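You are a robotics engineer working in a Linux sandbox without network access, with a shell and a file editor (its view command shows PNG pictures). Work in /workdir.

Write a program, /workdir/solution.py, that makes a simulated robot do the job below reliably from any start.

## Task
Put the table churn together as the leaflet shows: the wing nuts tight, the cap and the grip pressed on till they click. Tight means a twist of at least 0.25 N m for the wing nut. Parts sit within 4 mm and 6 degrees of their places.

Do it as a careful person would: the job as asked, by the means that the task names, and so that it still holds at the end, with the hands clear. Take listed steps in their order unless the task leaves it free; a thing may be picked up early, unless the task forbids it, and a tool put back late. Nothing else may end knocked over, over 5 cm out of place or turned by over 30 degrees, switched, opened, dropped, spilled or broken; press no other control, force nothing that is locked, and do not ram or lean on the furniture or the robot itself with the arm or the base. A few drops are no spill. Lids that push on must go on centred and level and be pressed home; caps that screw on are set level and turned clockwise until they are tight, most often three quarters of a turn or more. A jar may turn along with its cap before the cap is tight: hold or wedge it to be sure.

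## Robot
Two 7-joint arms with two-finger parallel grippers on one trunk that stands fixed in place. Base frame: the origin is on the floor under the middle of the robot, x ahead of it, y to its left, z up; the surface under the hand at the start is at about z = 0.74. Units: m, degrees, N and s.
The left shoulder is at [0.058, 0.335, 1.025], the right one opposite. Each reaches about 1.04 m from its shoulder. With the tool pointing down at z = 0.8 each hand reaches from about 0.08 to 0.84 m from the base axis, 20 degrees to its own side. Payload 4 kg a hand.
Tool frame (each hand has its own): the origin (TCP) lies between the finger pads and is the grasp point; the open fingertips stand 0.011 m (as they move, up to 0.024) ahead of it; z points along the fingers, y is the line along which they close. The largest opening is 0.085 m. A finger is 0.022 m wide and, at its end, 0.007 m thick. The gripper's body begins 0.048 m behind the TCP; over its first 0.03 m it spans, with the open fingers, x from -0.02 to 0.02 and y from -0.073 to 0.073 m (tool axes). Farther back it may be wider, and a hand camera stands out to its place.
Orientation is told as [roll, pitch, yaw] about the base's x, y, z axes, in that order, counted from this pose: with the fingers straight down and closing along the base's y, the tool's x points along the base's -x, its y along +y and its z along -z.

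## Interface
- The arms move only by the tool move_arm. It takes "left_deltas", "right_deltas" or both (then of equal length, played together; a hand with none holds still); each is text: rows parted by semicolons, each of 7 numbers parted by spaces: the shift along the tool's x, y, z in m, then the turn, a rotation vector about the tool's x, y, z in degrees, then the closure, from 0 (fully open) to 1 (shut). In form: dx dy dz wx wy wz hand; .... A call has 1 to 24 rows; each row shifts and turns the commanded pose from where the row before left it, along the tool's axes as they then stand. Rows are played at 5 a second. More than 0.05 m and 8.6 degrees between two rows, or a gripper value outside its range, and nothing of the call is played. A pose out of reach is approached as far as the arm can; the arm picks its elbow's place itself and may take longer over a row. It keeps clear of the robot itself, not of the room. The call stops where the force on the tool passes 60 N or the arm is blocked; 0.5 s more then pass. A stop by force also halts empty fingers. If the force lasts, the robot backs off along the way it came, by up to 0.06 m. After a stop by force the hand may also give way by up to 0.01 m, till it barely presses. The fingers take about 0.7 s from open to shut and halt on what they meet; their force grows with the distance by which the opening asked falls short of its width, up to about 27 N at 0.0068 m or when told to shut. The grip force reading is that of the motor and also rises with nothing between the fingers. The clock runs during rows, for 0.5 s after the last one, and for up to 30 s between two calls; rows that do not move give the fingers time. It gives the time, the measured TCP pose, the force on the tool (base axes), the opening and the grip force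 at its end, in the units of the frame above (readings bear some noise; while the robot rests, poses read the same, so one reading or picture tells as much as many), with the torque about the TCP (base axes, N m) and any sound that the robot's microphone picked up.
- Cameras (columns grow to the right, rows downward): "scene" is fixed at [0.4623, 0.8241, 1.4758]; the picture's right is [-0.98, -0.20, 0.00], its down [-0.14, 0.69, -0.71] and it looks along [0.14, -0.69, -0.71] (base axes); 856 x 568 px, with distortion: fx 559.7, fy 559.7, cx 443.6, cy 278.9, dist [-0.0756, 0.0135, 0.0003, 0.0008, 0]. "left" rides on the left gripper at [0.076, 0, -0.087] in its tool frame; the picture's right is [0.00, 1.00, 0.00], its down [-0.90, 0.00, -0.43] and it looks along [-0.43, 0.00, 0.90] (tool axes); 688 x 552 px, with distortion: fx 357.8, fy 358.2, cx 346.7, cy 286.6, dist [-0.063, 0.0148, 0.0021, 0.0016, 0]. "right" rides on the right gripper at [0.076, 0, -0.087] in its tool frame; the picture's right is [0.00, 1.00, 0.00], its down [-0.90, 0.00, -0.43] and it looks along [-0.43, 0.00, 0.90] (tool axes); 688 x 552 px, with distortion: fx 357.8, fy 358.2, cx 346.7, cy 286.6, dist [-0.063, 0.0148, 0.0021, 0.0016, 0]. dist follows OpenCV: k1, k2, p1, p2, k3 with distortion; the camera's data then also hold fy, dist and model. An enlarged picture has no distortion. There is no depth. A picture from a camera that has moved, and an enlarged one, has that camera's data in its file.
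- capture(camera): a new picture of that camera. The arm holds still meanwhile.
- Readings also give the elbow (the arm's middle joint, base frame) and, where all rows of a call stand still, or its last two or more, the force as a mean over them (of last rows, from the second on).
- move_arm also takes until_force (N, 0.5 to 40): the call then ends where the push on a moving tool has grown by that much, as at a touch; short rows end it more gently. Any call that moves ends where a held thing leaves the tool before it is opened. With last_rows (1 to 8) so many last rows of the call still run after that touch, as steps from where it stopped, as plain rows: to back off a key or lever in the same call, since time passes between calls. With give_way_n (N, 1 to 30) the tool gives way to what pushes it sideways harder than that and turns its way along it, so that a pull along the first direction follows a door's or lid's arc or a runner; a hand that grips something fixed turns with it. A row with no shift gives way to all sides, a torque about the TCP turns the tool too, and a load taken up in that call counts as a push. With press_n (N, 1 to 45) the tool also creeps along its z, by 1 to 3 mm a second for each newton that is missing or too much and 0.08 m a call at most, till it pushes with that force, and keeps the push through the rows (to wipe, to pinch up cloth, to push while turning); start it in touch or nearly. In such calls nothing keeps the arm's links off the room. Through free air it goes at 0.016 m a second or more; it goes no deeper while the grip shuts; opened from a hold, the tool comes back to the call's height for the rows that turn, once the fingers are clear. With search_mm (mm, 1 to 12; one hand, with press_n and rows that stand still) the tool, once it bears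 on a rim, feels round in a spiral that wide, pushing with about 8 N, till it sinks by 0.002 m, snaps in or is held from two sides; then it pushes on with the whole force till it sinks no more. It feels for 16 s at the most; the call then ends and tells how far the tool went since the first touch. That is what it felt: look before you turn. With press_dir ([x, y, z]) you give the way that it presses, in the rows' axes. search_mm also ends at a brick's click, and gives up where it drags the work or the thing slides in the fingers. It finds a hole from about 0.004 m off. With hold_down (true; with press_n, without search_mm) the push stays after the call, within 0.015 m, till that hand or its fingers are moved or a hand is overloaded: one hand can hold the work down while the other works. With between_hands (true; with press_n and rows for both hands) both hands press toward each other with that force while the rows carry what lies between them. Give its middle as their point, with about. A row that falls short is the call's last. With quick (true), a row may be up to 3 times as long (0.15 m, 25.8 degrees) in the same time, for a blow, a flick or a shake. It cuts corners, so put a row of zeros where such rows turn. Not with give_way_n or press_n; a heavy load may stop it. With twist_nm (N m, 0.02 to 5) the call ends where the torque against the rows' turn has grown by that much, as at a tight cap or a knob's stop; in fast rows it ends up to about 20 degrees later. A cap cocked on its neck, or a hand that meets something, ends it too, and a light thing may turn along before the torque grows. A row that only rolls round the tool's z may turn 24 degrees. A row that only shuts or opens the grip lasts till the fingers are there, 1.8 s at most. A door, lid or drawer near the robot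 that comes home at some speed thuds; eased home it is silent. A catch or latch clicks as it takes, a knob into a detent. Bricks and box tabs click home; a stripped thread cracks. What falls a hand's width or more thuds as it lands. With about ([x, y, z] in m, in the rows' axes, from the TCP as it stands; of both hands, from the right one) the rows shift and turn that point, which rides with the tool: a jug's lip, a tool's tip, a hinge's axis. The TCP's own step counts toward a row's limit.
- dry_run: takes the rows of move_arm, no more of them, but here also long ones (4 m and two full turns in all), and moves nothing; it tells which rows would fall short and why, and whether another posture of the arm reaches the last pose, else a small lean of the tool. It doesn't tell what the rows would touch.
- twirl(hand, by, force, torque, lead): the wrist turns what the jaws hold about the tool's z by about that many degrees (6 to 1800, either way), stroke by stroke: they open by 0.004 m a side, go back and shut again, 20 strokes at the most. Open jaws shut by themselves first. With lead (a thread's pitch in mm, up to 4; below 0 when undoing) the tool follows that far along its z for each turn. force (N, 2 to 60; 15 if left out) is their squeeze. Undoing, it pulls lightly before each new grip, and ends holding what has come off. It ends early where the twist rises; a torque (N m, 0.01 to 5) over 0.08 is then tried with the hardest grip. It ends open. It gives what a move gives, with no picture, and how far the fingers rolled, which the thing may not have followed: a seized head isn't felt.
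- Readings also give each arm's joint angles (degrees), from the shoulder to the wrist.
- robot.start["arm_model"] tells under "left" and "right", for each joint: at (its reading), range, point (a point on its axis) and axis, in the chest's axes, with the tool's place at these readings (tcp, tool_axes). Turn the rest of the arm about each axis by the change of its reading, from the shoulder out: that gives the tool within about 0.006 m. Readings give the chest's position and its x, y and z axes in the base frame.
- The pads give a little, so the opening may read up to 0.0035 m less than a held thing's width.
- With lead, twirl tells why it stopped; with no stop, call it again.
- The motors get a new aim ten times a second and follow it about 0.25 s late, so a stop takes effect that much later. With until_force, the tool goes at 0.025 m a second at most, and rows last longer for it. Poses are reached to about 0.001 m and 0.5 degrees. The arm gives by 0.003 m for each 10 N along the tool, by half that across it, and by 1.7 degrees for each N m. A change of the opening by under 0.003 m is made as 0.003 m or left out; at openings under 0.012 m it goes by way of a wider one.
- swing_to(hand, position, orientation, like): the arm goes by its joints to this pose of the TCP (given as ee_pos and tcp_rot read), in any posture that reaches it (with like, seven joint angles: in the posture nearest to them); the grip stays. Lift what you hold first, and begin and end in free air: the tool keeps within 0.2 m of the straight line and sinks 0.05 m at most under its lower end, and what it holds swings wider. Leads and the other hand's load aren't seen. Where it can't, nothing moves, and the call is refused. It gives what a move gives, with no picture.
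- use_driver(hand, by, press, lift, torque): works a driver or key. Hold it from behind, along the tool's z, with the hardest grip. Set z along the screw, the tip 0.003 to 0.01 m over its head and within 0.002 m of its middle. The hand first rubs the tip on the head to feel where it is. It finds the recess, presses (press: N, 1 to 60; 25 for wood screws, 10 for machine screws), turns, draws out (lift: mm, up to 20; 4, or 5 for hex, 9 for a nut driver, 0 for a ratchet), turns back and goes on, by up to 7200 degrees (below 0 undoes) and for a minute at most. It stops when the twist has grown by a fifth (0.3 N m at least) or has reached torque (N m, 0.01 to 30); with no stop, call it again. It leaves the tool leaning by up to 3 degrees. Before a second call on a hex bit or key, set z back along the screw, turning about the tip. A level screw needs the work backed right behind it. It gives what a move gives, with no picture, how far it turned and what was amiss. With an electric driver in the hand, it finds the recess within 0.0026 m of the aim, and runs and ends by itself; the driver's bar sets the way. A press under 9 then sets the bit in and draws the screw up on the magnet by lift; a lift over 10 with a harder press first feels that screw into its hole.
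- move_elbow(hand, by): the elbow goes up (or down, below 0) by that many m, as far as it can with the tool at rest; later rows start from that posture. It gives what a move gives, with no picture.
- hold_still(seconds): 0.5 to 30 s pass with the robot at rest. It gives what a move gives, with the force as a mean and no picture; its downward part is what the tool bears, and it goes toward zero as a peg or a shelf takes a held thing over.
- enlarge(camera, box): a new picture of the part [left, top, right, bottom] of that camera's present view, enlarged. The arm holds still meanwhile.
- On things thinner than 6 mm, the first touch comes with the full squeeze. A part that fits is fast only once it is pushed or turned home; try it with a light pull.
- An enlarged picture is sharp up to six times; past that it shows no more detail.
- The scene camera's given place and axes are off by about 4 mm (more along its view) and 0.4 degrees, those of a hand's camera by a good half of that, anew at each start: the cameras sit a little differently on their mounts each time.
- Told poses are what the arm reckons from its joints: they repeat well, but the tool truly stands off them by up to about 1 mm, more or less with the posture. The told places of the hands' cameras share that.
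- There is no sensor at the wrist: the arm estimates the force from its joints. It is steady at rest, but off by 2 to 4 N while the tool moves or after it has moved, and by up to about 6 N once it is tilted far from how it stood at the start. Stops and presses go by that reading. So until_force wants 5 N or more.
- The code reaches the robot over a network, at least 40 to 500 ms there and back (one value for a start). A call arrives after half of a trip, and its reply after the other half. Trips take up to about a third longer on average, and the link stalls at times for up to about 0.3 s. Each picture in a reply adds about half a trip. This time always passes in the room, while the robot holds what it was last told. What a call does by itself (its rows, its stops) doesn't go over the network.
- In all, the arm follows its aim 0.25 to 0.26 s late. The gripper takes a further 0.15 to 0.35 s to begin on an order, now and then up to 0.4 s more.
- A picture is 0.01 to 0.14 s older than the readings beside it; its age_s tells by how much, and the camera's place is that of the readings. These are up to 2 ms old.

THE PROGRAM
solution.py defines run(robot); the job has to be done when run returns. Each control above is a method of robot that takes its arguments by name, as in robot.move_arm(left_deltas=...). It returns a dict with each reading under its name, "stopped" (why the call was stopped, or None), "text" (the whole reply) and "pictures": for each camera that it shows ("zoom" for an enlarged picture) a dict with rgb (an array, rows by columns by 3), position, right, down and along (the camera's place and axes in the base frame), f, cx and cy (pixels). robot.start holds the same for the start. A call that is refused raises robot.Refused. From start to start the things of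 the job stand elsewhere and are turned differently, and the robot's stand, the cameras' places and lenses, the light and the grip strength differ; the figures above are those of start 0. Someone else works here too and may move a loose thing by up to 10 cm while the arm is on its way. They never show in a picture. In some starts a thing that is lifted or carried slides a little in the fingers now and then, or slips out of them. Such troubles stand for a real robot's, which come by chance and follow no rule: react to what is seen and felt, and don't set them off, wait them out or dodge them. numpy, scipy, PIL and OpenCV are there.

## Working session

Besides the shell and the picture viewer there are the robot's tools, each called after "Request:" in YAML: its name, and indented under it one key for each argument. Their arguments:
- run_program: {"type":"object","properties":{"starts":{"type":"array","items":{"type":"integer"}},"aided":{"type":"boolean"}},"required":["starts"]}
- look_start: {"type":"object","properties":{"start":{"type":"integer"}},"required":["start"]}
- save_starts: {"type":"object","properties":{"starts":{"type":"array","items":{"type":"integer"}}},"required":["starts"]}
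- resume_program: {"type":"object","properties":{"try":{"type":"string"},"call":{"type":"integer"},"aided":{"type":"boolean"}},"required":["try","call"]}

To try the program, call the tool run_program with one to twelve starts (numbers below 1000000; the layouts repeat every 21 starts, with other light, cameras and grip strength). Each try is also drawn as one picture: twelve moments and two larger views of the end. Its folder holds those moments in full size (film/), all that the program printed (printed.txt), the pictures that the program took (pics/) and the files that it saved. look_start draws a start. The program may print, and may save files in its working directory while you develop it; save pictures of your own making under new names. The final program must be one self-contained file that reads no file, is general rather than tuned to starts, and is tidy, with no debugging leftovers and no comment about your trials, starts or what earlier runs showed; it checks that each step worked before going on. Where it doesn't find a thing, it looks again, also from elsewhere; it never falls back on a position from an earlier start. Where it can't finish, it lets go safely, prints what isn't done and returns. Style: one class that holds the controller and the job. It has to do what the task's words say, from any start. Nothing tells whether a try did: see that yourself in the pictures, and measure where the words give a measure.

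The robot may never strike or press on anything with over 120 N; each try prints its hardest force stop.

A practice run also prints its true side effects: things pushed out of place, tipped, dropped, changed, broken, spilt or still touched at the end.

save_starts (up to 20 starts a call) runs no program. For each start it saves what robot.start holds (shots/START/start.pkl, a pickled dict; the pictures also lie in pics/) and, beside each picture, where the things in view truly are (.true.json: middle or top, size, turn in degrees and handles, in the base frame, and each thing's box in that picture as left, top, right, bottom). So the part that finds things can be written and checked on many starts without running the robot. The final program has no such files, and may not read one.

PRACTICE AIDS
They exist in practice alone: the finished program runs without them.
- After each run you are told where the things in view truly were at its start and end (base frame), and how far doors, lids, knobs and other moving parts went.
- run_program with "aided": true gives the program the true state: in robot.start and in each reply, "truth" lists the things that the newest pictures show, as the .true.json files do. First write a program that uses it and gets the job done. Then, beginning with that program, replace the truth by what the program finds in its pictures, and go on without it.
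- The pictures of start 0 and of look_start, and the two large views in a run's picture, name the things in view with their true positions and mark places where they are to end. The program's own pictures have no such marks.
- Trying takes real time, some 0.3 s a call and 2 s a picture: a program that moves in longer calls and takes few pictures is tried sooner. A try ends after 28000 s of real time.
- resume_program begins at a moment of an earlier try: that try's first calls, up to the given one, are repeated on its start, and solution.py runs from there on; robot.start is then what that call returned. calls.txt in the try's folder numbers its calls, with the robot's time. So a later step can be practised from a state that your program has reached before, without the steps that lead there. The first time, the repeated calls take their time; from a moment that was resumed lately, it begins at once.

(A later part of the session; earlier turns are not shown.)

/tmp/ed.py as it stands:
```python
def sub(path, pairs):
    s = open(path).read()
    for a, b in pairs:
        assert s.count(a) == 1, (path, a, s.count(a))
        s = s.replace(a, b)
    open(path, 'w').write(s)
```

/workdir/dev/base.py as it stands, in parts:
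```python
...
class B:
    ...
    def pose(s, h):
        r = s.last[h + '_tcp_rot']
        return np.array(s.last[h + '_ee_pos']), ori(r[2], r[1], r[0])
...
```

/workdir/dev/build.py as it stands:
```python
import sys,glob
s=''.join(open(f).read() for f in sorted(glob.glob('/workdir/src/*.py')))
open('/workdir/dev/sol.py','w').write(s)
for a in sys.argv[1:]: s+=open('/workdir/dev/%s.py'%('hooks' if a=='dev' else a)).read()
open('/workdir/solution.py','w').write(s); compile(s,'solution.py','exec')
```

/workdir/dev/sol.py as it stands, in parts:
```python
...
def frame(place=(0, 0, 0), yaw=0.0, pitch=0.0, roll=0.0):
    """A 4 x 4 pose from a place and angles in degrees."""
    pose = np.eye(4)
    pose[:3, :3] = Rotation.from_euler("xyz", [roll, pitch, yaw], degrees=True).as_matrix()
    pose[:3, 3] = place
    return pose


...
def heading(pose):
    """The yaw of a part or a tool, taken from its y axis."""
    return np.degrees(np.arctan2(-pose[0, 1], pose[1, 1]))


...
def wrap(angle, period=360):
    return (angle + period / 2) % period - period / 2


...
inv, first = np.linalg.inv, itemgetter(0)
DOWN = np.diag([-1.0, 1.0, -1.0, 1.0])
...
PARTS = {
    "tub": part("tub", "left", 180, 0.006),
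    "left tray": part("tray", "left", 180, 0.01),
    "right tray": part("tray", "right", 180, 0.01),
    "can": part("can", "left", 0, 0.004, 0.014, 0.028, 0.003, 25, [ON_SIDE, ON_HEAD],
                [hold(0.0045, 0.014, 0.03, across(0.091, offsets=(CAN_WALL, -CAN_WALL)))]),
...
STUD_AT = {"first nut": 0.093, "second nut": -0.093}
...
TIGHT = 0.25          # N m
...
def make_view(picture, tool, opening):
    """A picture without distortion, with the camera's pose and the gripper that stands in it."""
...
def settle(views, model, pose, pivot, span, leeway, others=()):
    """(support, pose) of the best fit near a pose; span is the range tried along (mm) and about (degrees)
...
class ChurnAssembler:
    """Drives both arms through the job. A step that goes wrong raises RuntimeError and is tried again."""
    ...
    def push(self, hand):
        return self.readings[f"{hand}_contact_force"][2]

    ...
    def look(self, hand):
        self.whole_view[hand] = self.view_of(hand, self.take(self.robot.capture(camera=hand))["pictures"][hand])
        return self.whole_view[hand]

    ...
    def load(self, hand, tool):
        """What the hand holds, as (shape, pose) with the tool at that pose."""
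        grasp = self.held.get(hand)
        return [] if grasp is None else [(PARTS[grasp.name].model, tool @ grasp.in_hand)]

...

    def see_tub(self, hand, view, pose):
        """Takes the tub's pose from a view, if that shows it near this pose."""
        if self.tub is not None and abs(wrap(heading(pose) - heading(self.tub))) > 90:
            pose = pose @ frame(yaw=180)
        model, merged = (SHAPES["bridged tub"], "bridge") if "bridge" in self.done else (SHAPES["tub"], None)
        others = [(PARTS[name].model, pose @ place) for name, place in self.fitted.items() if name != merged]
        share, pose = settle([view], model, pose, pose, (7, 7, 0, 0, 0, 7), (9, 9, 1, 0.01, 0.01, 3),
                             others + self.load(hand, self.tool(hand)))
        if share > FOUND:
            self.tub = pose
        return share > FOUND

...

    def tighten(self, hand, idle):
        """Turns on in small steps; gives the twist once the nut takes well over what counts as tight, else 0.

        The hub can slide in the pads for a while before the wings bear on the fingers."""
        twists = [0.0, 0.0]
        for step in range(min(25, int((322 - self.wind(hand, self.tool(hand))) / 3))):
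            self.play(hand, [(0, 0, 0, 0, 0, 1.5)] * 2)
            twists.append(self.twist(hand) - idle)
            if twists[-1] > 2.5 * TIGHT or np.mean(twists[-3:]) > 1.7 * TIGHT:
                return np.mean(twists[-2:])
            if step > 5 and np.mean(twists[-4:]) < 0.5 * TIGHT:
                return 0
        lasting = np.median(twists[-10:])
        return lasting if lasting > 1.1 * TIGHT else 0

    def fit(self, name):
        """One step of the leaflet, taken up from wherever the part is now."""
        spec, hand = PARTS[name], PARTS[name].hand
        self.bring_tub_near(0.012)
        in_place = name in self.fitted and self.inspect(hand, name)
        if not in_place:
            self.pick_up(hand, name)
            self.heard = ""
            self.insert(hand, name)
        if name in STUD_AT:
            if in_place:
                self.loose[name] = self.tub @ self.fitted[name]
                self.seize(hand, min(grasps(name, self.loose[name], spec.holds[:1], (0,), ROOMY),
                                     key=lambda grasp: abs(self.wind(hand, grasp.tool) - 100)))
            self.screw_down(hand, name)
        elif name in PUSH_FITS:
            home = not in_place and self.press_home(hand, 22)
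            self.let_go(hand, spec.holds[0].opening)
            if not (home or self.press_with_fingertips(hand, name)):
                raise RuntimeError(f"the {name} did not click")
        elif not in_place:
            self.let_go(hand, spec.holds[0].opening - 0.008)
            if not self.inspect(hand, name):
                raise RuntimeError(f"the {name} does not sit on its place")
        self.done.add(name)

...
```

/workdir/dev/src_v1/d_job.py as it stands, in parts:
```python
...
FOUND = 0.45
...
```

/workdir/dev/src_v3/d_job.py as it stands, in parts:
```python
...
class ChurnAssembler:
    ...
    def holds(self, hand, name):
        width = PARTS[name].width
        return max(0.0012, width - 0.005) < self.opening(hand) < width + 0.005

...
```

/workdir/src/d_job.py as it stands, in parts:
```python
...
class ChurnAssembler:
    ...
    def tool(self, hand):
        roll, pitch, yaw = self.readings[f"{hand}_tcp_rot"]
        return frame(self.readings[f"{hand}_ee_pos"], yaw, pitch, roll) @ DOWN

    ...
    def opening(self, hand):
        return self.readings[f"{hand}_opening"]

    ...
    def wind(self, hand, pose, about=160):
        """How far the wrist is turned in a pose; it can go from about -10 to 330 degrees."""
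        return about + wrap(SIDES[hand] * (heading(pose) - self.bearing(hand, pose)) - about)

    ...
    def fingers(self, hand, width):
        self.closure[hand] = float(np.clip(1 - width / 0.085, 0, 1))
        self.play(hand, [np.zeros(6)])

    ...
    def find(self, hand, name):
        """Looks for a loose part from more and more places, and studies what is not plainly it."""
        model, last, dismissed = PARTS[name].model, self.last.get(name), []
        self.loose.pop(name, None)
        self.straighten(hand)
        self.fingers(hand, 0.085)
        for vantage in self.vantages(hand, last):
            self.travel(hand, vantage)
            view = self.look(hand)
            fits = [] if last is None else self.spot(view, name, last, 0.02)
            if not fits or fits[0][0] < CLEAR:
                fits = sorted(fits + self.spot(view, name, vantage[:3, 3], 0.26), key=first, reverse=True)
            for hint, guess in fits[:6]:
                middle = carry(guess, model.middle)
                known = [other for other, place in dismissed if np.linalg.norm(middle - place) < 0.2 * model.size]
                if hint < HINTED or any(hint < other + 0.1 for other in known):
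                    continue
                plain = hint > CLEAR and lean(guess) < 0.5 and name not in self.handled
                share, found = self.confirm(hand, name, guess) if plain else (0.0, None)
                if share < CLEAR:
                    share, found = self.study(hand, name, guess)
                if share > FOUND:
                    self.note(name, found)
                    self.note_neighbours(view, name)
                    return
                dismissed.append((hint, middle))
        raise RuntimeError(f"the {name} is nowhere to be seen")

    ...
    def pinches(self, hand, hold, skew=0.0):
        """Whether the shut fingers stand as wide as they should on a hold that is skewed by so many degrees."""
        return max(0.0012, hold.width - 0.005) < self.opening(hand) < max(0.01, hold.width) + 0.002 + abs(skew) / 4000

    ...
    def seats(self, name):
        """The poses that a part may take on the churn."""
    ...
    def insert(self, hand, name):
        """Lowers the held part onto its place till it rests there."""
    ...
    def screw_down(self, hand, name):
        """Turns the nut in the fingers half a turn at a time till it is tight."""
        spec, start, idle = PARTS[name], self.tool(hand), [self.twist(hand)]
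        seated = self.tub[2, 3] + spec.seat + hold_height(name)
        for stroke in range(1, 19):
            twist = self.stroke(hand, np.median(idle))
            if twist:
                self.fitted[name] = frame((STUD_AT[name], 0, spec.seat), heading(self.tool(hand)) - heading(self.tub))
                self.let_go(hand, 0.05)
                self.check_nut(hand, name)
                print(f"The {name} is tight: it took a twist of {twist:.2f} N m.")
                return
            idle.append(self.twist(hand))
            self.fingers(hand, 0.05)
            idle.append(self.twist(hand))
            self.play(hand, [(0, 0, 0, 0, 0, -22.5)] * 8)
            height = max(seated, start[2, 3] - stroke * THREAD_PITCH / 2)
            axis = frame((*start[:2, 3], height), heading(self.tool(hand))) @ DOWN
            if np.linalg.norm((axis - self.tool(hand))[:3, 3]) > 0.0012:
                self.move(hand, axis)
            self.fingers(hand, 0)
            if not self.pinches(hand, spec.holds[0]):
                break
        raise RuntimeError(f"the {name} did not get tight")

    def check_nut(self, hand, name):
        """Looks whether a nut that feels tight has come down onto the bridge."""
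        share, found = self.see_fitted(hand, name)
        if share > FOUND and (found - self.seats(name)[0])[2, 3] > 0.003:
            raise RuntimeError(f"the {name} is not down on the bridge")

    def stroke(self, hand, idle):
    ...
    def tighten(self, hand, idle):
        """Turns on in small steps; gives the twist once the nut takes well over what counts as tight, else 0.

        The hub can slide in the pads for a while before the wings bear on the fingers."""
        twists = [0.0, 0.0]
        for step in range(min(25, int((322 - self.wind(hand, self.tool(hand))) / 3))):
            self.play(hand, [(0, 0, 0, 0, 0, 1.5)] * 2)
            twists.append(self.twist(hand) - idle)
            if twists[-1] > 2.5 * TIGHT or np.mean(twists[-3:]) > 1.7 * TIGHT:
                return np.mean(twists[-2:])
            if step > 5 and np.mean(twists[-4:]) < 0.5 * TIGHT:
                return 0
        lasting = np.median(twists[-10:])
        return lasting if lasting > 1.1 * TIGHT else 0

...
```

```bash
cd /workdir && python3 - <<'E'
import sys; sys.path.insert(0,'dev')
from ed import sub
sub('src/d_job.py',[
('''        """Turns the nut in the fingers half a turn at a time till it is tight."""
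''','''        """Turns the nut in the fingers half a turn at a time till it is tight.

        The hand goes back a little less than that, so that the fingers come to drive the nut by its wings."""
'''),
('''            self.play(hand, [(0, 0, 0, 0, 0, -22.5)] * 8)
''','''            self.play(hand, [(0, 0, 0, 0, 0, -175 / 8)] * 8)
'''),
('''            if not self.pinches(hand, spec.holds[0]):
                break
        raise RuntimeError(f"the {name} did not get tight")
''','''            if not self.pinches(hand, spec.holds[0], skew=15):
                break
        raise RuntimeError(f"the {name} did not get tight")
'''),
('''        if share > FOUND and (found - self.seats(name)[0])[2, 3] > 0.003:
            raise RuntimeError(f"the {name} is not down on the bridge")
''','''        if share > FOUND:
            self.fitted[name] = inv(self.tub) @ found
            if (found - self.seats(name)[0])[2, 3] > 0.003:
                raise RuntimeError(f"the {name} is not down on the bridge")
'''),
('''        """Turns on in small steps; gives the twist once the nut takes well over what counts as tight, else 0.

        The hub can slide in the pads for a while before the wings bear on the fingers."""
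''','''        """Turns on in small steps; gives the twist once the nut takes well over what counts as tight, else 0."""
'''),
])
E
cat > dev/probe_wings.py <<'E'


class Probe(ChurnAssembler):
    def play(self, hand, rows, **k):
        ok = super().play(hand, rows, **k)
        if self.opening(hand) < 0.03: print("%s%.2f@%.0f/%.1f" % ("" if ok else "STOP ", self.twist(hand), self.wind(hand, self.tool(hand)), self.opening(hand) * 1000), end=" ")
        return ok
    def stroke(self, hand, idle):
        self.robot.capture(camera="right")
        twist = super().stroke(hand, idle); print("idle %.2f" % idle, self.heard)
        if twist: self.robot.capture(camera="right")
        return twist
    def check_nut(self, hand, name): pass


def run(robot):
    me = Probe(robot); me.closure["right"] = 1.0; me.tub = frame((0.54, 0, 0.74), 37)
    me.screw_down("right", "first nut")
E
python3 dev/build.py probe_wings
```

```text
(no output)
```

Request:
resume_program:
  try: "033_start305"
  call: 188

```text
start 305: the program ran to its end; ended at 588 s after 102 calls; force stops 0; side effects: none; picture: runs/038_start305/film.png
truly, at the start (base frame, m): churn tub middle [0.615, 0.064, 0.825], turned 66.0 degrees; cream can middle [0.629, 0.401, 0.796], turned -97.0 degrees; dasher middle [0.542, 0.316, 0.826], turned -77.0 degrees; can lid middle [0.485, 0.422, 0.757], turned -97.0 degrees; red bridge middle [0.585, -0.169, 0.751], turned -9.0 degrees; black crank middle [0.464, -0.286, 0.766], turned 83.0 degrees; wing nut middle [0.658, -0.252, 0.754], turned -29.0 degrees; wing nut middle [0.647, -0.317, 0.754], turned 1.0 degrees; shaft cap middle [0.574, -0.238, 0.752], turned -99.0 degrees; wooden grip middle [0.587, -0.289, 0.756], turned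 88.0 degrees; cream can tray middle [0.554, 0.365, 0.747], turned -97.0 degrees; crank tray middle [0.574, -0.238, 0.747], turned -99.0 degrees
truly, at the end (base frame, m): churn tub middle [0.471, 0.069, 0.825], turned 24.0 degrees; cream can middle [0.471, 0.069, 0.806], turned -93.0 degrees; dasher middle [0.472, 0.068, 0.84], turned -66.0 degrees; can lid middle [0.472, 0.068, 0.864], turned -133.0 degrees; red bridge middle [0.472, 0.069, 0.889], turned -156.0 degrees; black crank middle [0.464, -0.286, 0.766], turned 83.0 degrees; wing nut middle [0.556, 0.107, 0.906], turned -96.0 degrees; wing nut middle [0.647, -0.317, 0.754], turned 1.0 degrees; shaft cap middle [0.574, -0.238, 0.752], turned -99.0 degrees; wooden grip middle [0.587, -0.292, 0.757], turned -85.0 degrees; cream can tray middle [0.554, 0.365, 0.747], turned -97.0 degrees; leaflet middle [0.893, -0.036, 0.873], turned -90.0 degrees; crank tray middle [0.574, -0.238, 0.747], turned -99.0 degrees
0.14@240/17.7 idle 0.26 
-0.05@65/18.0 -0.10@240/18.0 idle 0.14 
0.04@65/18.0 -0.03@240/18.0 idle -0.01 
-0.14@65/18.0 STOP 0.02@141/18.0 0.08@143/18.0 0.09@146/18.0 0.03@149/18.0 0.07@153/18.0 0.07@156/18.0 0.12@158/18.0 0.15@162/18.0 0.14@164/18.0 0.14@167/18.0 0.05@170/18.0 0.15@173/18.0 0.08@176/18.0 0.01@179/18.0 0.07@240/18.0 idle -0.03 
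-0.07@65/17.7 0.06@240/17.7 idle -0.01 
0.10@65/17.7 0.12@240/17.3 idle 0.03 
0.02@65/17.7 0.08@240/17.7 idle 0.04 
0.00@65/18.0 0.04@240/18.0 idle 0.06 
-0.05@65/18.0 0.09@240/18.0 idle 0.04 
0.09@65/18.0 0.15@240/18.0 idle 0.06 
-0.03@65/18.0 0.02@240/18.0 idle 0.06 
0.12@65/18.0 -0.08@240/18.0 idle 0.05 
0.00@65/18.0 STOP -0.02@111/17.7 0.32@113/18.0 0.23@116/18.0 0.14@120/18.0 0.38@122/18.0 0.53@125/18.0 0.35@127/18.0 0.30@131/18.0 0.29@134/18.0 0.29@137/18.0 0.38@140/18.0 0.32@143/18.0 0.35@146/18.0 0.34@149/18.0 0.31@152/18.0 0.13@155/18.0 0.26@158/18.0 0.30@161/18.0 0.48@164/18.0 0.54@167/18.0 0.70@170/18.0 idle 0.04 
The first nut is tight: it took a twist of 0.58 N m.
```

Request:
resume_program:
  try: "033_start299"
  call: 193

```text
start 299: the program ran to its end; ended at 623 s after 73 calls; force stops 0; side effects: none; picture: runs/039_start299/film.png
truly, at the start (base frame, m): churn tub middle [0.638, 0.023, 0.825], turned 30.0 degrees; cream can middle [0.661, 0.374, 0.796], turned -84.0 degrees; dasher middle [0.597, 0.271, 0.826], turned -64.0 degrees; can lid middle [0.517, 0.361, 0.757], turned -84.0 degrees; red bridge middle [0.622, -0.2, 0.751], turned 10.0 degrees; black crank middle [0.545, -0.308, 0.766], turned -66.0 degrees; wing nut middle [0.718, -0.254, 0.754], turned -10.0 degrees; wing nut middle [0.73, -0.319, 0.754], turned 20.0 degrees; shaft cap middle [0.634, -0.269, 0.752], turned -80.0 degrees; wooden grip middle [0.629, -0.331, 0.756], turned 145.0 degrees; cream can tray middle [0.597, 0.321, 0.747], turned -84.0 degrees; crank tray middle [0.634, -0.269, 0.747], turned -80.0 degrees
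truly, at the end (base frame, m): churn tub middle [0.545, -0.003, 0.825], turned 40.0 degrees; cream can middle [0.546, -0.004, 0.806], turned -42.0 degrees; dasher middle [0.545, -0.004, 0.84], turned -50.0 degrees; can lid middle [0.546, -0.003, 0.864], turned -72.0 degrees; red bridge middle [0.546, -0.002, 0.889], turned -140.0 degrees; wing nut middle [0.616, 0.057, 0.906], turned -44.0 degrees; wing nut middle [0.73, -0.319, 0.754], turned 20.0 degrees; shaft cap middle [0.634, -0.268, 0.752], turned -80.0 degrees; wooden grip middle [0.632, -0.332, 0.757], turned -15.0 degrees; cream can tray middle [0.597, 0.321, 0.747], turned -84.0 degrees; leaflet middle [0.945, 0.081, 0.873], turned -94.0 degrees; crank tray middle [0.634, -0.268, 0.747], turned -80.0 degrees
0.27@240/18.1 idle 0.40 
0.25@65/18.1 0.17@240/18.1 idle 0.36 
0.28@65/17.6 0.31@240/17.6 idle 0.35 
0.27@65/17.6 0.19@240/17.6 idle 0.31 
0.33@65/17.6 0.39@240/17.6 idle 0.30 
0.46@65/18.1 0.35@240/18.1 idle 0.31 
0.16@65/18.1 0.33@240/18.1 idle 0.35 
0.17@65/18.1 0.32@240/18.1 idle 0.33 
0.12@65/18.1 0.32@240/18.1 idle 0.32 
0.41@65/18.1 0.13@240/18.1 idle 0.32 
0.30@65/18.1 0.19@240/18.1 idle 0.32 
0.12@65/18.1 0.32@240/18.1 idle 0.31 
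0.33@65/18.1 STOP 0.17@103/18.1 0.54@105/18.1 0.67@108/18.1 0.96@111/18.1 idle 0.31 
The first nut is tight: it took a twist of 0.51 N m.
```

```bash
cd /workdir && tail -32 runs/038_start305/calls.txt | head -12; echo; tail -14 runs/039_start299/calls.txt; cat > dev/probe_curve.py <<'E'


def run(robot):
    me = ChurnAssembler(robot); hand = "right"; me.closure[hand] = 1.0
    def show(tag):
        r = robot.capture(camera="right"); T = r["truth"]
        tub = [t for t in T if "tub" in t["name"]][0]; nut = [t for t in T if "nut" in t["name"] and t["centre"][2] > 0.88][0]
        print("%s Mz %.2f Fz %.1f hand %.0f nut %.1f tub %.1f rel %.1f" % (tag, me.twist(hand), me.push(hand), heading(me.tool(hand) @ DOWN), nut["yaw"], tub["yaw"], wrap(nut["yaw"] - tub["yaw"], 180)))
    show("start")
    for k in range(14):
        me.play(hand, [(0, 0, 0, 0, 0, 1.5)] * 2); show("step")
    me.play(hand, [(0, 0, 0, 0, 0, 20)]); show("fast")
    me.fingers(hand, 0.05); show("open")
    for k in range(3):
        me.play(hand, [(0, 0, 0, 0, 0, -1.5)] * 2); show("open")
E
python3 dev/build.py probe_curve
```

```text
259 543.2 s move_arm
260 545.1 s move_arm
261 545.5 s capture
262 549.1 s move_arm
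263 550.8 s move_arm
264 554.5 s move_arm
265 556.7 s move_arm
266 557.0 s capture
267 559.0 s move_arm
268 560.2 s move_arm
269 561.5 s move_arm
270 562.7 s move_arm

253 598.5 s move_arm
254 599.0 s capture
255 604.9 s move_arm
256 606.7 s move_arm
257 610.5 s move_arm
258 612.3 s move_arm
259 612.8 s capture
260 614.8 s move_arm
261 616.2 s move_arm
262 617.5 s move_arm
263 618.9 s move_arm
264 619.4 s capture
265 621.4 s move_arm
266 623.2 s move_arm
```

Request:
resume_program:
  try: "038_start305"
  call: 267
  aided: true

```text
start 305: the program ran to its end; ended at 594 s after 39 calls; force stops 0; side effects: none; picture: runs/040_start305/film.png
truly, at the start (base frame, m): churn tub middle [0.615, 0.064, 0.825], turned 66.0 degrees; cream can middle [0.629, 0.401, 0.796], turned -97.0 degrees; dasher middle [0.542, 0.316, 0.826], turned -77.0 degrees; can lid middle [0.485, 0.422, 0.757], turned -97.0 degrees; red bridge middle [0.585, -0.169, 0.751], turned -9.0 degrees; black crank middle [0.464, -0.286, 0.766], turned 83.0 degrees; wing nut middle [0.658, -0.252, 0.754], turned -29.0 degrees; wing nut middle [0.647, -0.317, 0.754], turned 1.0 degrees; shaft cap middle [0.574, -0.238, 0.752], turned -99.0 degrees; wooden grip middle [0.587, -0.289, 0.756], turned 88.0 degrees; cream can tray middle [0.554, 0.365, 0.747], turned -97.0 degrees; crank tray middle [0.574, -0.238, 0.747], turned -99.0 degrees
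truly, at the end (base frame, m): churn tub middle [0.47, 0.075, 0.825], turned 21.0 degrees; cream can middle [0.471, 0.075, 0.806], turned -96.0 degrees; dasher middle [0.471, 0.074, 0.84], turned -69.0 degrees; can lid middle [0.471, 0.074, 0.864], turned -136.0 degrees; red bridge middle [0.471, 0.075, 0.889], turned -159.0 degrees; black crank middle [0.464, -0.286, 0.766], turned 83.0 degrees; wing nut middle [0.557, 0.109, 0.906], turned -99.0 degrees; wing nut middle [0.647, -0.317, 0.754], turned 1.0 degrees; shaft cap middle [0.574, -0.238, 0.752], turned -99.0 degrees; wooden grip middle [0.587, -0.292, 0.757], turned -85.0 degrees; cream can tray middle [0.554, 0.365, 0.747], turned -97.0 degrees; leaflet middle [0.893, -0.036, 0.873], turned -90.0 degrees; crank tray middle [0.574, -0.238, 0.747], turned -99.0 degrees
start Mz -0.02 Fz -0.2 hand -69 nut -48.0 tub 67.0 rel 65.0
step Mz 0.31 Fz -0.5 hand -71 nut -48.0 tub 67.0 rel 65.0
step Mz 0.26 Fz -0.8 hand -74 nut -48.0 tub 67.0 rel 65.0
step Mz 0.19 Fz -0.4 hand -78 nut -48.0 tub 67.0 rel 65.0
step Mz 0.58 Fz -1.0 hand -80 nut -49.0 tub 67.0 rel 64.0
step Mz 0.71 Fz -0.5 hand -83 nut -52.0 tub 64.0 rel 64.0
step Mz 0.60 Fz 0.1 hand -86 nut -54.0 tub 62.0 rel 64.0
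step Mz 0.51 Fz -0.6 hand -90 nut -58.0 tub 59.0 rel 63.0
step Mz 0.54 Fz 0.7 hand -93 nut -61.0 tub 56.0 rel 63.0
step Mz 0.57 Fz 0.2 hand -95 nut -63.0 tub 54.0 rel 63.0
step Mz 0.49 Fz -1.0 hand -98 nut -66.0 tub 52.0 rel 62.0
step Mz 0.60 Fz -1.3 hand -101 nut -69.0 tub 49.0 rel 62.0
step Mz 0.54 Fz -0.5 hand -104 nut -72.0 tub 46.0 rel 62.0
step Mz 0.52 Fz -0.3 hand -107 nut -75.0 tub 43.0 rel 62.0
step Mz 0.48 Fz -0.2 hand -111 nut -79.0 tub 41.0 rel 60.0
fast Mz 0.19 Fz -0.2 hand -131 nut -99.0 tub 21.0 rel 60.0
open Mz -0.15 Fz -0.8 hand -131 nut -99.0 tub 21.0 rel 60.0
open Mz 0.01 Fz -1.0 hand -128 nut -99.0 tub 21.0 rel 60.0
open Mz -0.03 Fz -1.2 hand -125 nut -99.0 tub 21.0 rel 60.0
open Mz -0.06 Fz -1.6 hand -122 nut -99.0 tub 21.0 rel 60.0
```

Request:
resume_program:
  try: "039_start299"
  call: 260
  aided: true

```text
start 299: the program ran to its end; ended at 657 s after 39 calls; force stops 0; side effects: none; picture: runs/041_start299/film.png
truly, at the start (base frame, m): churn tub middle [0.638, 0.023, 0.825], turned 30.0 degrees; cream can middle [0.661, 0.374, 0.796], turned -84.0 degrees; dasher middle [0.597, 0.271, 0.826], turned -64.0 degrees; can lid middle [0.517, 0.361, 0.757], turned -84.0 degrees; red bridge middle [0.622, -0.2, 0.751], turned 10.0 degrees; black crank middle [0.545, -0.308, 0.766], turned -66.0 degrees; wing nut middle [0.718, -0.254, 0.754], turned -10.0 degrees; wing nut middle [0.73, -0.319, 0.754], turned 20.0 degrees; shaft cap middle [0.634, -0.269, 0.752], turned -80.0 degrees; wooden grip middle [0.629, -0.331, 0.756], turned 145.0 degrees; cream can tray middle [0.597, 0.321, 0.747], turned -84.0 degrees; crank tray middle [0.634, -0.269, 0.747], turned -80.0 degrees
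truly, at the end (base frame, m): churn tub middle [0.523, 0.068, 0.825], turned -7.0 degrees; cream can middle [0.523, 0.067, 0.806], turned -90.0 degrees; dasher middle [0.523, 0.067, 0.84], turned -97.0 degrees; can lid middle [0.523, 0.067, 0.864], turned -119.0 degrees; red bridge middle [0.524, 0.068, 0.889], turned 173.0 degrees; black crank middle [0.545, -0.308, 0.766], turned -66.0 degrees; wing nut middle [0.615, 0.056, 0.906], turned -97.0 degrees; wooden grip middle [0.632, -0.332, 0.757], turned -15.0 degrees; cream can tray middle [0.597, 0.321, 0.747], turned -84.0 degrees; leaflet middle [0.945, 0.081, 0.873], turned -94.0 degrees; crank tray middle [0.634, -0.268, 0.747], turned -80.0 degrees
start Mz 0.17 Fz 1.7 hand -68 nut -43.0 tub 41.0 rel -84.0
step Mz 0.59 Fz 2.6 hand -70 nut -43.0 tub 41.0 rel -84.0
step Mz 0.55 Fz 2.4 hand -73 nut -43.0 tub 41.0 rel -84.0
step Mz 0.83 Fz 3.4 hand -75 nut -44.0 tub 40.0 rel -84.0
step Mz 0.93 Fz 3.3 hand -78 nut -46.0 tub 39.0 rel -85.0
step Mz 0.65 Fz 2.6 hand -82 nut -49.0 tub 36.0 rel -85.0
step Mz 0.61 Fz 1.4 hand -85 nut -52.0 tub 33.0 rel -85.0
step Mz 0.71 Fz 3.2 hand -88 nut -56.0 tub 31.0 rel -87.0
step Mz 0.66 Fz 1.8 hand -91 nut -58.0 tub 28.0 rel -86.0
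step Mz 0.65 Fz 2.5 hand -94 nut -61.0 tub 25.0 rel -86.0
step Mz 0.95 Fz 2.7 hand -97 nut -65.0 tub 23.0 rel -88.0
step Mz 0.81 Fz 2.7 hand -100 nut -68.0 tub 20.0 rel -88.0
step Mz 0.50 Fz 2.5 hand -103 nut -71.0 tub 17.0 rel -88.0
step Mz 0.70 Fz 1.5 hand -106 nut -73.0 tub 15.0 rel -88.0
step Mz 0.90 Fz 2.3 hand -109 nut -76.0 tub 12.0 rel -88.0
fast Mz 0.67 Fz 2.2 hand -129 nut -96.0 tub -7.0 rel -89.0
open Mz 0.39 Fz 1.0 hand -129 nut -97.0 tub -7.0 rel -90.0
open Mz 0.24 Fz 1.7 hand -126 nut -97.0 tub -7.0 rel -90.0
open Mz 0.24 Fz 1.3 hand -124 nut -97.0 tub -7.0 rel -90.0
open Mz 0.30 Fz 0.8 hand -120 nut -97.0 tub -7.0 rel -90.0
```

```bash
cd /workdir && python3 - <<'E'
import sys,re; sys.path.insert(0,'dev')
from ed import sub
s=open('src/d_job.py').read()
old=s[s.index('    def tighten(self, hand, idle):'):s.index('    def fit(self, name):')]
sub('src/d_job.py',[
(old,'''    def tighten(self, hand, idle):
        """Turns on in small steps; gives the twist once the nut takes well over what counts as tight, else 0.

        The arm feels the twist only roughly, so the camera watches for the nut to drag the whole tub round."""
        self.tub_swing(hand)
        twists, swung = [0.0], 0.0
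        for _ in range(min(12, int((322 - self.wind(hand, self.tool(hand))) / 6))):
            for _ in range(2):
                self.play(hand, [(0, 0, 0, 0, 0, 1.5)] * 2)
                twists.append(self.twist(hand) - idle)
            felt = np.mean(twists[-3:])
            swung += self.tub_swing(hand)
            if felt > 2.4 * TIGHT or swung > 3 and felt > 1.2 * TIGHT or swung > 20:
                return max(felt, np.mean(twists[-2:]), 0.01)
            if len(twists) > 6 and swung < 3 and felt < 0.5 * TIGHT:
                return 0
        lasting = np.median(twists[-12:])
        return lasting if lasting > 1.4 * TIGHT else 0

    def tub_swing(self, hand):
        """By how many degrees the tub has swung clockwise about the nut in the fingers since it was last seen."""
        before = self.tub
        self.see_tub(hand, self.look(hand), before, frame(self.tool(hand)[:3, 3]), 40)
        return wrap(heading(before) - heading(self.tub))

'''),
('''    def see_tub(self, hand, view, pose):
        """Takes the tub's pose from a view, if that shows it near this pose."""
''','''    def see_tub(self, hand, view, pose, pivot=None, turn=7):
        """Takes the tub's pose from a view, if that shows it near this pose or turned from it about the pivot."""
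'''),
('''        share, pose = settle([view], model, pose, pose, (7, 7, 0, 0, 0, 7), (9, 9, 1, 0.01, 0.01, 3),
                             others + self.load(hand, self.tool(hand)))
''','''        share, pose = settle([view], model, pose, pose if pivot is None else pivot, (7, 7, 0, 0, 0, turn),
                             (9, 9, 1, 0.01, 0.01, 3), others + self.load(hand, self.tool(hand)))
'''),
])
E
python3 dev/build.py && cat > dev/test_swing.py <<'E'
import sys,glob,json,time,numpy as np,cv2
sys.path.insert(0,'/workdir/dev')
from sol import *
MOUNT=None
def run(folder,tub,tcp,jump):
    me=ChurnAssembler.__new__(ChurnAssembler); me.done={'bridge'}; me.held={}; me.tub=tub
    me.fitted={n:frame((STUD_AT.get(n,0),0,PARTS[n].seat)) for n in ('can','dasher','lid','bridge','first nut')}
    out=[]
    for f in sorted(glob.glob(folder+'/pics/*_right.png'))[::jump]:
        j=json.load(open(f[:-3]+'json')); j['rgb']=cv2.imread(f)[...,::-1]
        r=np.array(j['right']); tool=frame(tcp,np.degrees(np.arctan2(-r[0],r[1])))@DOWN
        v=make_view(j,tool,0.018); me.tool=lambda h:tool; me.look=lambda h:v
        t=time.time(); b=me.tub; sw=me.tub_swing('right'); out.append('%.1f%s'%(heading(me.tub),'' if me.tub is not b else '(lost)'))
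    print(folder,' '.join(out),'%.1fs'%(time.time()-t))
for jump in (1,5):
    run('runs/040_start305',frame((.520,.026,.74),67),(.5567,.111,.923),jump)
    run('runs/041_start299',frame((.545,-.003,.74),41),(.6165,.0575,.923),jump)
run('runs/038_start305',frame((.520,.026,.74),67),(.5567,.111,.923),1)
run('runs/035_start299',frame((.545,-.003,.74),41),(.6165,.0575,.928),1)
E
python3 dev/test_swing.py
```

```text
runs/040_start305 66.7 66.8 66.9 66.8 66.7 64.8 62.2 59.5 56.7 54.5 51.7 49.1 46.4 43.5 40.8 21.2 21.2 21.0 21.0 21.0 0.6s
runs/041_start299 40.3 40.3 40.3 40.2 38.3 35.5 33.2 30.4 27.9 25.2 22.4 19.7 17.0 14.3 11.8 -7.6 -7.6 -7.6 -7.6 -7.5 0.9s
runs/040_start305 66.7 64.4 51.8 21.3 0.6s
runs/041_start299 40.3 35.5 22.4 -7.6 0.6s
runs/038_start305 67.4 67.3 67.4 67.1 67.0 67.0 67.0 67.0 67.0 67.0 67.0 67.0 67.0 67.0(lost) 0.6s
runs/035_start299 39.9 39.9 39.9 39.9 40.0 40.1 40.1 40.0 40.0 40.1 40.1 40.1 40.2 40.1 40.1 40.2 40.2 40.1 40.2 40.3 40.3 40.2 40.2 0.8s
```

```bash
cd /workdir && python3 - <<'E'
import sys; sys.path.insert(0,'dev')
from ed import sub
sub('src/d_job.py',[
("frame(self.tool(hand)[:3, 3]), 40)","frame(self.tool(hand)[:3, 3]), 80)"),
("                return max(felt, np.mean(twists[-2:]), 0.01)\n","                return felt\n"),
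])
E
python3 dev/build.py && python3 dev/test_swing.py | cut -c1-170 && rm -rf dev/src_v9 && cp -r src dev/src_v9 && cp solution.py dev/final_v9.py && awk 'length>120' solution.py | wc -l && grep -cE "Probe|pickle|truth|_DEV" solution.py; md5sum solution.py; sed -n '/def screw_down/,/def fit(/p' solution.py
```

```text
runs/040_start305 66.7 66.8 66.9 66.8 66.7 64.8 62.2 59.5 56.7 54.5 51.7 49.1 46.4 43.5 40.8 21.2 21.2 21.0 21.0 21.0 1.0s
runs/041_start299 40.3 40.3 40.3 40.2 38.3 35.5 33.2 30.4 27.9 25.2 22.4 19.7 17.0 14.3 11.8 -7.6 -7.6 -7.6 -7.6 -7.5 1.5s
runs/040_start305 66.7 64.4 51.8 21.3 1.5s
runs/041_start299 40.3 35.5 22.4 -7.6 1.1s
runs/038_start305 67.4 67.3 67.4 67.1 67.0 67.0 67.0 67.0 67.0 67.0 67.0 67.0 67.0 24.3 1.4s
runs/035_start299 39.9 39.9 39.9 39.9 40.0 40.1 40.1 40.0 40.0 40.1 40.1 40.1 40.2 40.1 40.1 40.2 40.2 40.1 40.2 40.3 40.3 40.2 40.2 1.6s
0
0
c226d964aa0a396d023a9458e9ec320c  solution.py
    def screw_down(self, hand, name):
        """Turns the nut in the fingers half a turn at a time till it is tight.

        The hand goes back a little less than that, so that the fingers come to drive the nut by its wings."""
        spec, start, idle = PARTS[name], self.tool(hand), [self.twist(hand)]
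        seated = self.tub[2, 3] + spec.seat + hold_height(name)
        for stroke in range(1, 19):
            twist = self.stroke(hand, np.median(idle))
            if twist:
                self.fitted[name] = frame((STUD_AT[name], 0, spec.seat), heading(self.tool(hand)) - heading(self.tub))
                self.let_go(hand, 0.05)
                self.check_nut(hand, name)
                print(f"The {name} is tight: it took a twist of {twist:.2f} N m.")
                return
            idle.append(self.twist(hand))
            self.fingers(hand, 0.05)
            idle.append(self.twist(hand))
            self.play(hand, [(0, 0, 0, 0, 0, -175 / 8)] * 8)
            height = max(seated, start[2, 3] - stroke * THREAD_PITCH / 2)
            axis = frame((*start[:2, 3], height), heading(self.tool(hand))) @ DOWN
            if np.linalg.norm((axis - self.tool(hand))[:3, 3]) > 0.0012:
                self.move(hand, axis)
            self.fingers(hand, 0)
            if not self.pinches(hand, spec.holds[0], skew=15):
                break
        raise RuntimeError(f"the {name} did not get tight")

    def check_nut(self, hand, name):
        """Looks whether a nut that feels tight has come down onto the bridge."""
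        share, found = self.see_fitted(hand, name)
        if share > FOUND:
            self.fitted[name] = inv(self.tub) @ found
            if (found - self.seats(name)[0])[2, 3] > 0.003:
                raise RuntimeError(f"the {name} is not down on the bridge")

    def stroke(self, hand, idle):
        """Turns the nut to the end of the wrist's stroke; gives the twist if it got tight on the way, else 0.

        idle is the twist that the arm reads while the nut runs free."""
        per_degree = np.array([0, 0, THREAD_PITCH / 360, 0, 0, 1])
        for _ in range(5):
            left = 240 - self.wind(hand, self.tool(hand))
            count = int(np.ceil(left / 15))
            if left < 2 or self.play(hand, [per_degree * left / count] * count, twist_nm=0.35):
                break
            twist = self.tighten(hand, idle)
            if twist:
                return twist
        return self.tighten(hand, idle) if self.twist(hand) - idle > 0.2 else 0

    def tighten(self, hand, idle):
        """Turns on in small steps; gives the twist once the nut takes well over what counts as tight, else 0.

        The arm feels the twist only roughly, so the camera watches for the nut to drag the whole tub round."""
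        self.tub_swing(hand)
        twists, swung = [0.0], 0.0
        for _ in range(min(12, int((322 - self.wind(hand, self.tool(hand))) / 6))):
            for _ in range(2):
                self.play(hand, [(0, 0, 0, 0, 0, 1.5)] * 2)
                twists.append(self.twist(hand) - idle)
            felt = np.mean(twists[-3:])
            swung += self.tub_swing(hand)
            if felt > 2.4 * TIGHT or swung > 3 and felt > 1.2 * TIGHT or swung > 20:
                return felt
            if len(twists) > 6 and swung < 3 and felt < 0.5 * TIGHT:
                return 0
        lasting = np.median(twists[-12:])
        return lasting if lasting > 1.4 * TIGHT else 0

    def tub_swing(self, hand):
        """By how many degrees the tub has swung clockwise about the nut in the fingers since it was last seen."""
        before = self.tub
        self.see_tub(hand, self.look(hand), before, frame(self.tool(hand)[:3, 3]), 80)
        return wrap(heading(before) - heading(self.tub))

    def fit(self, name):
```

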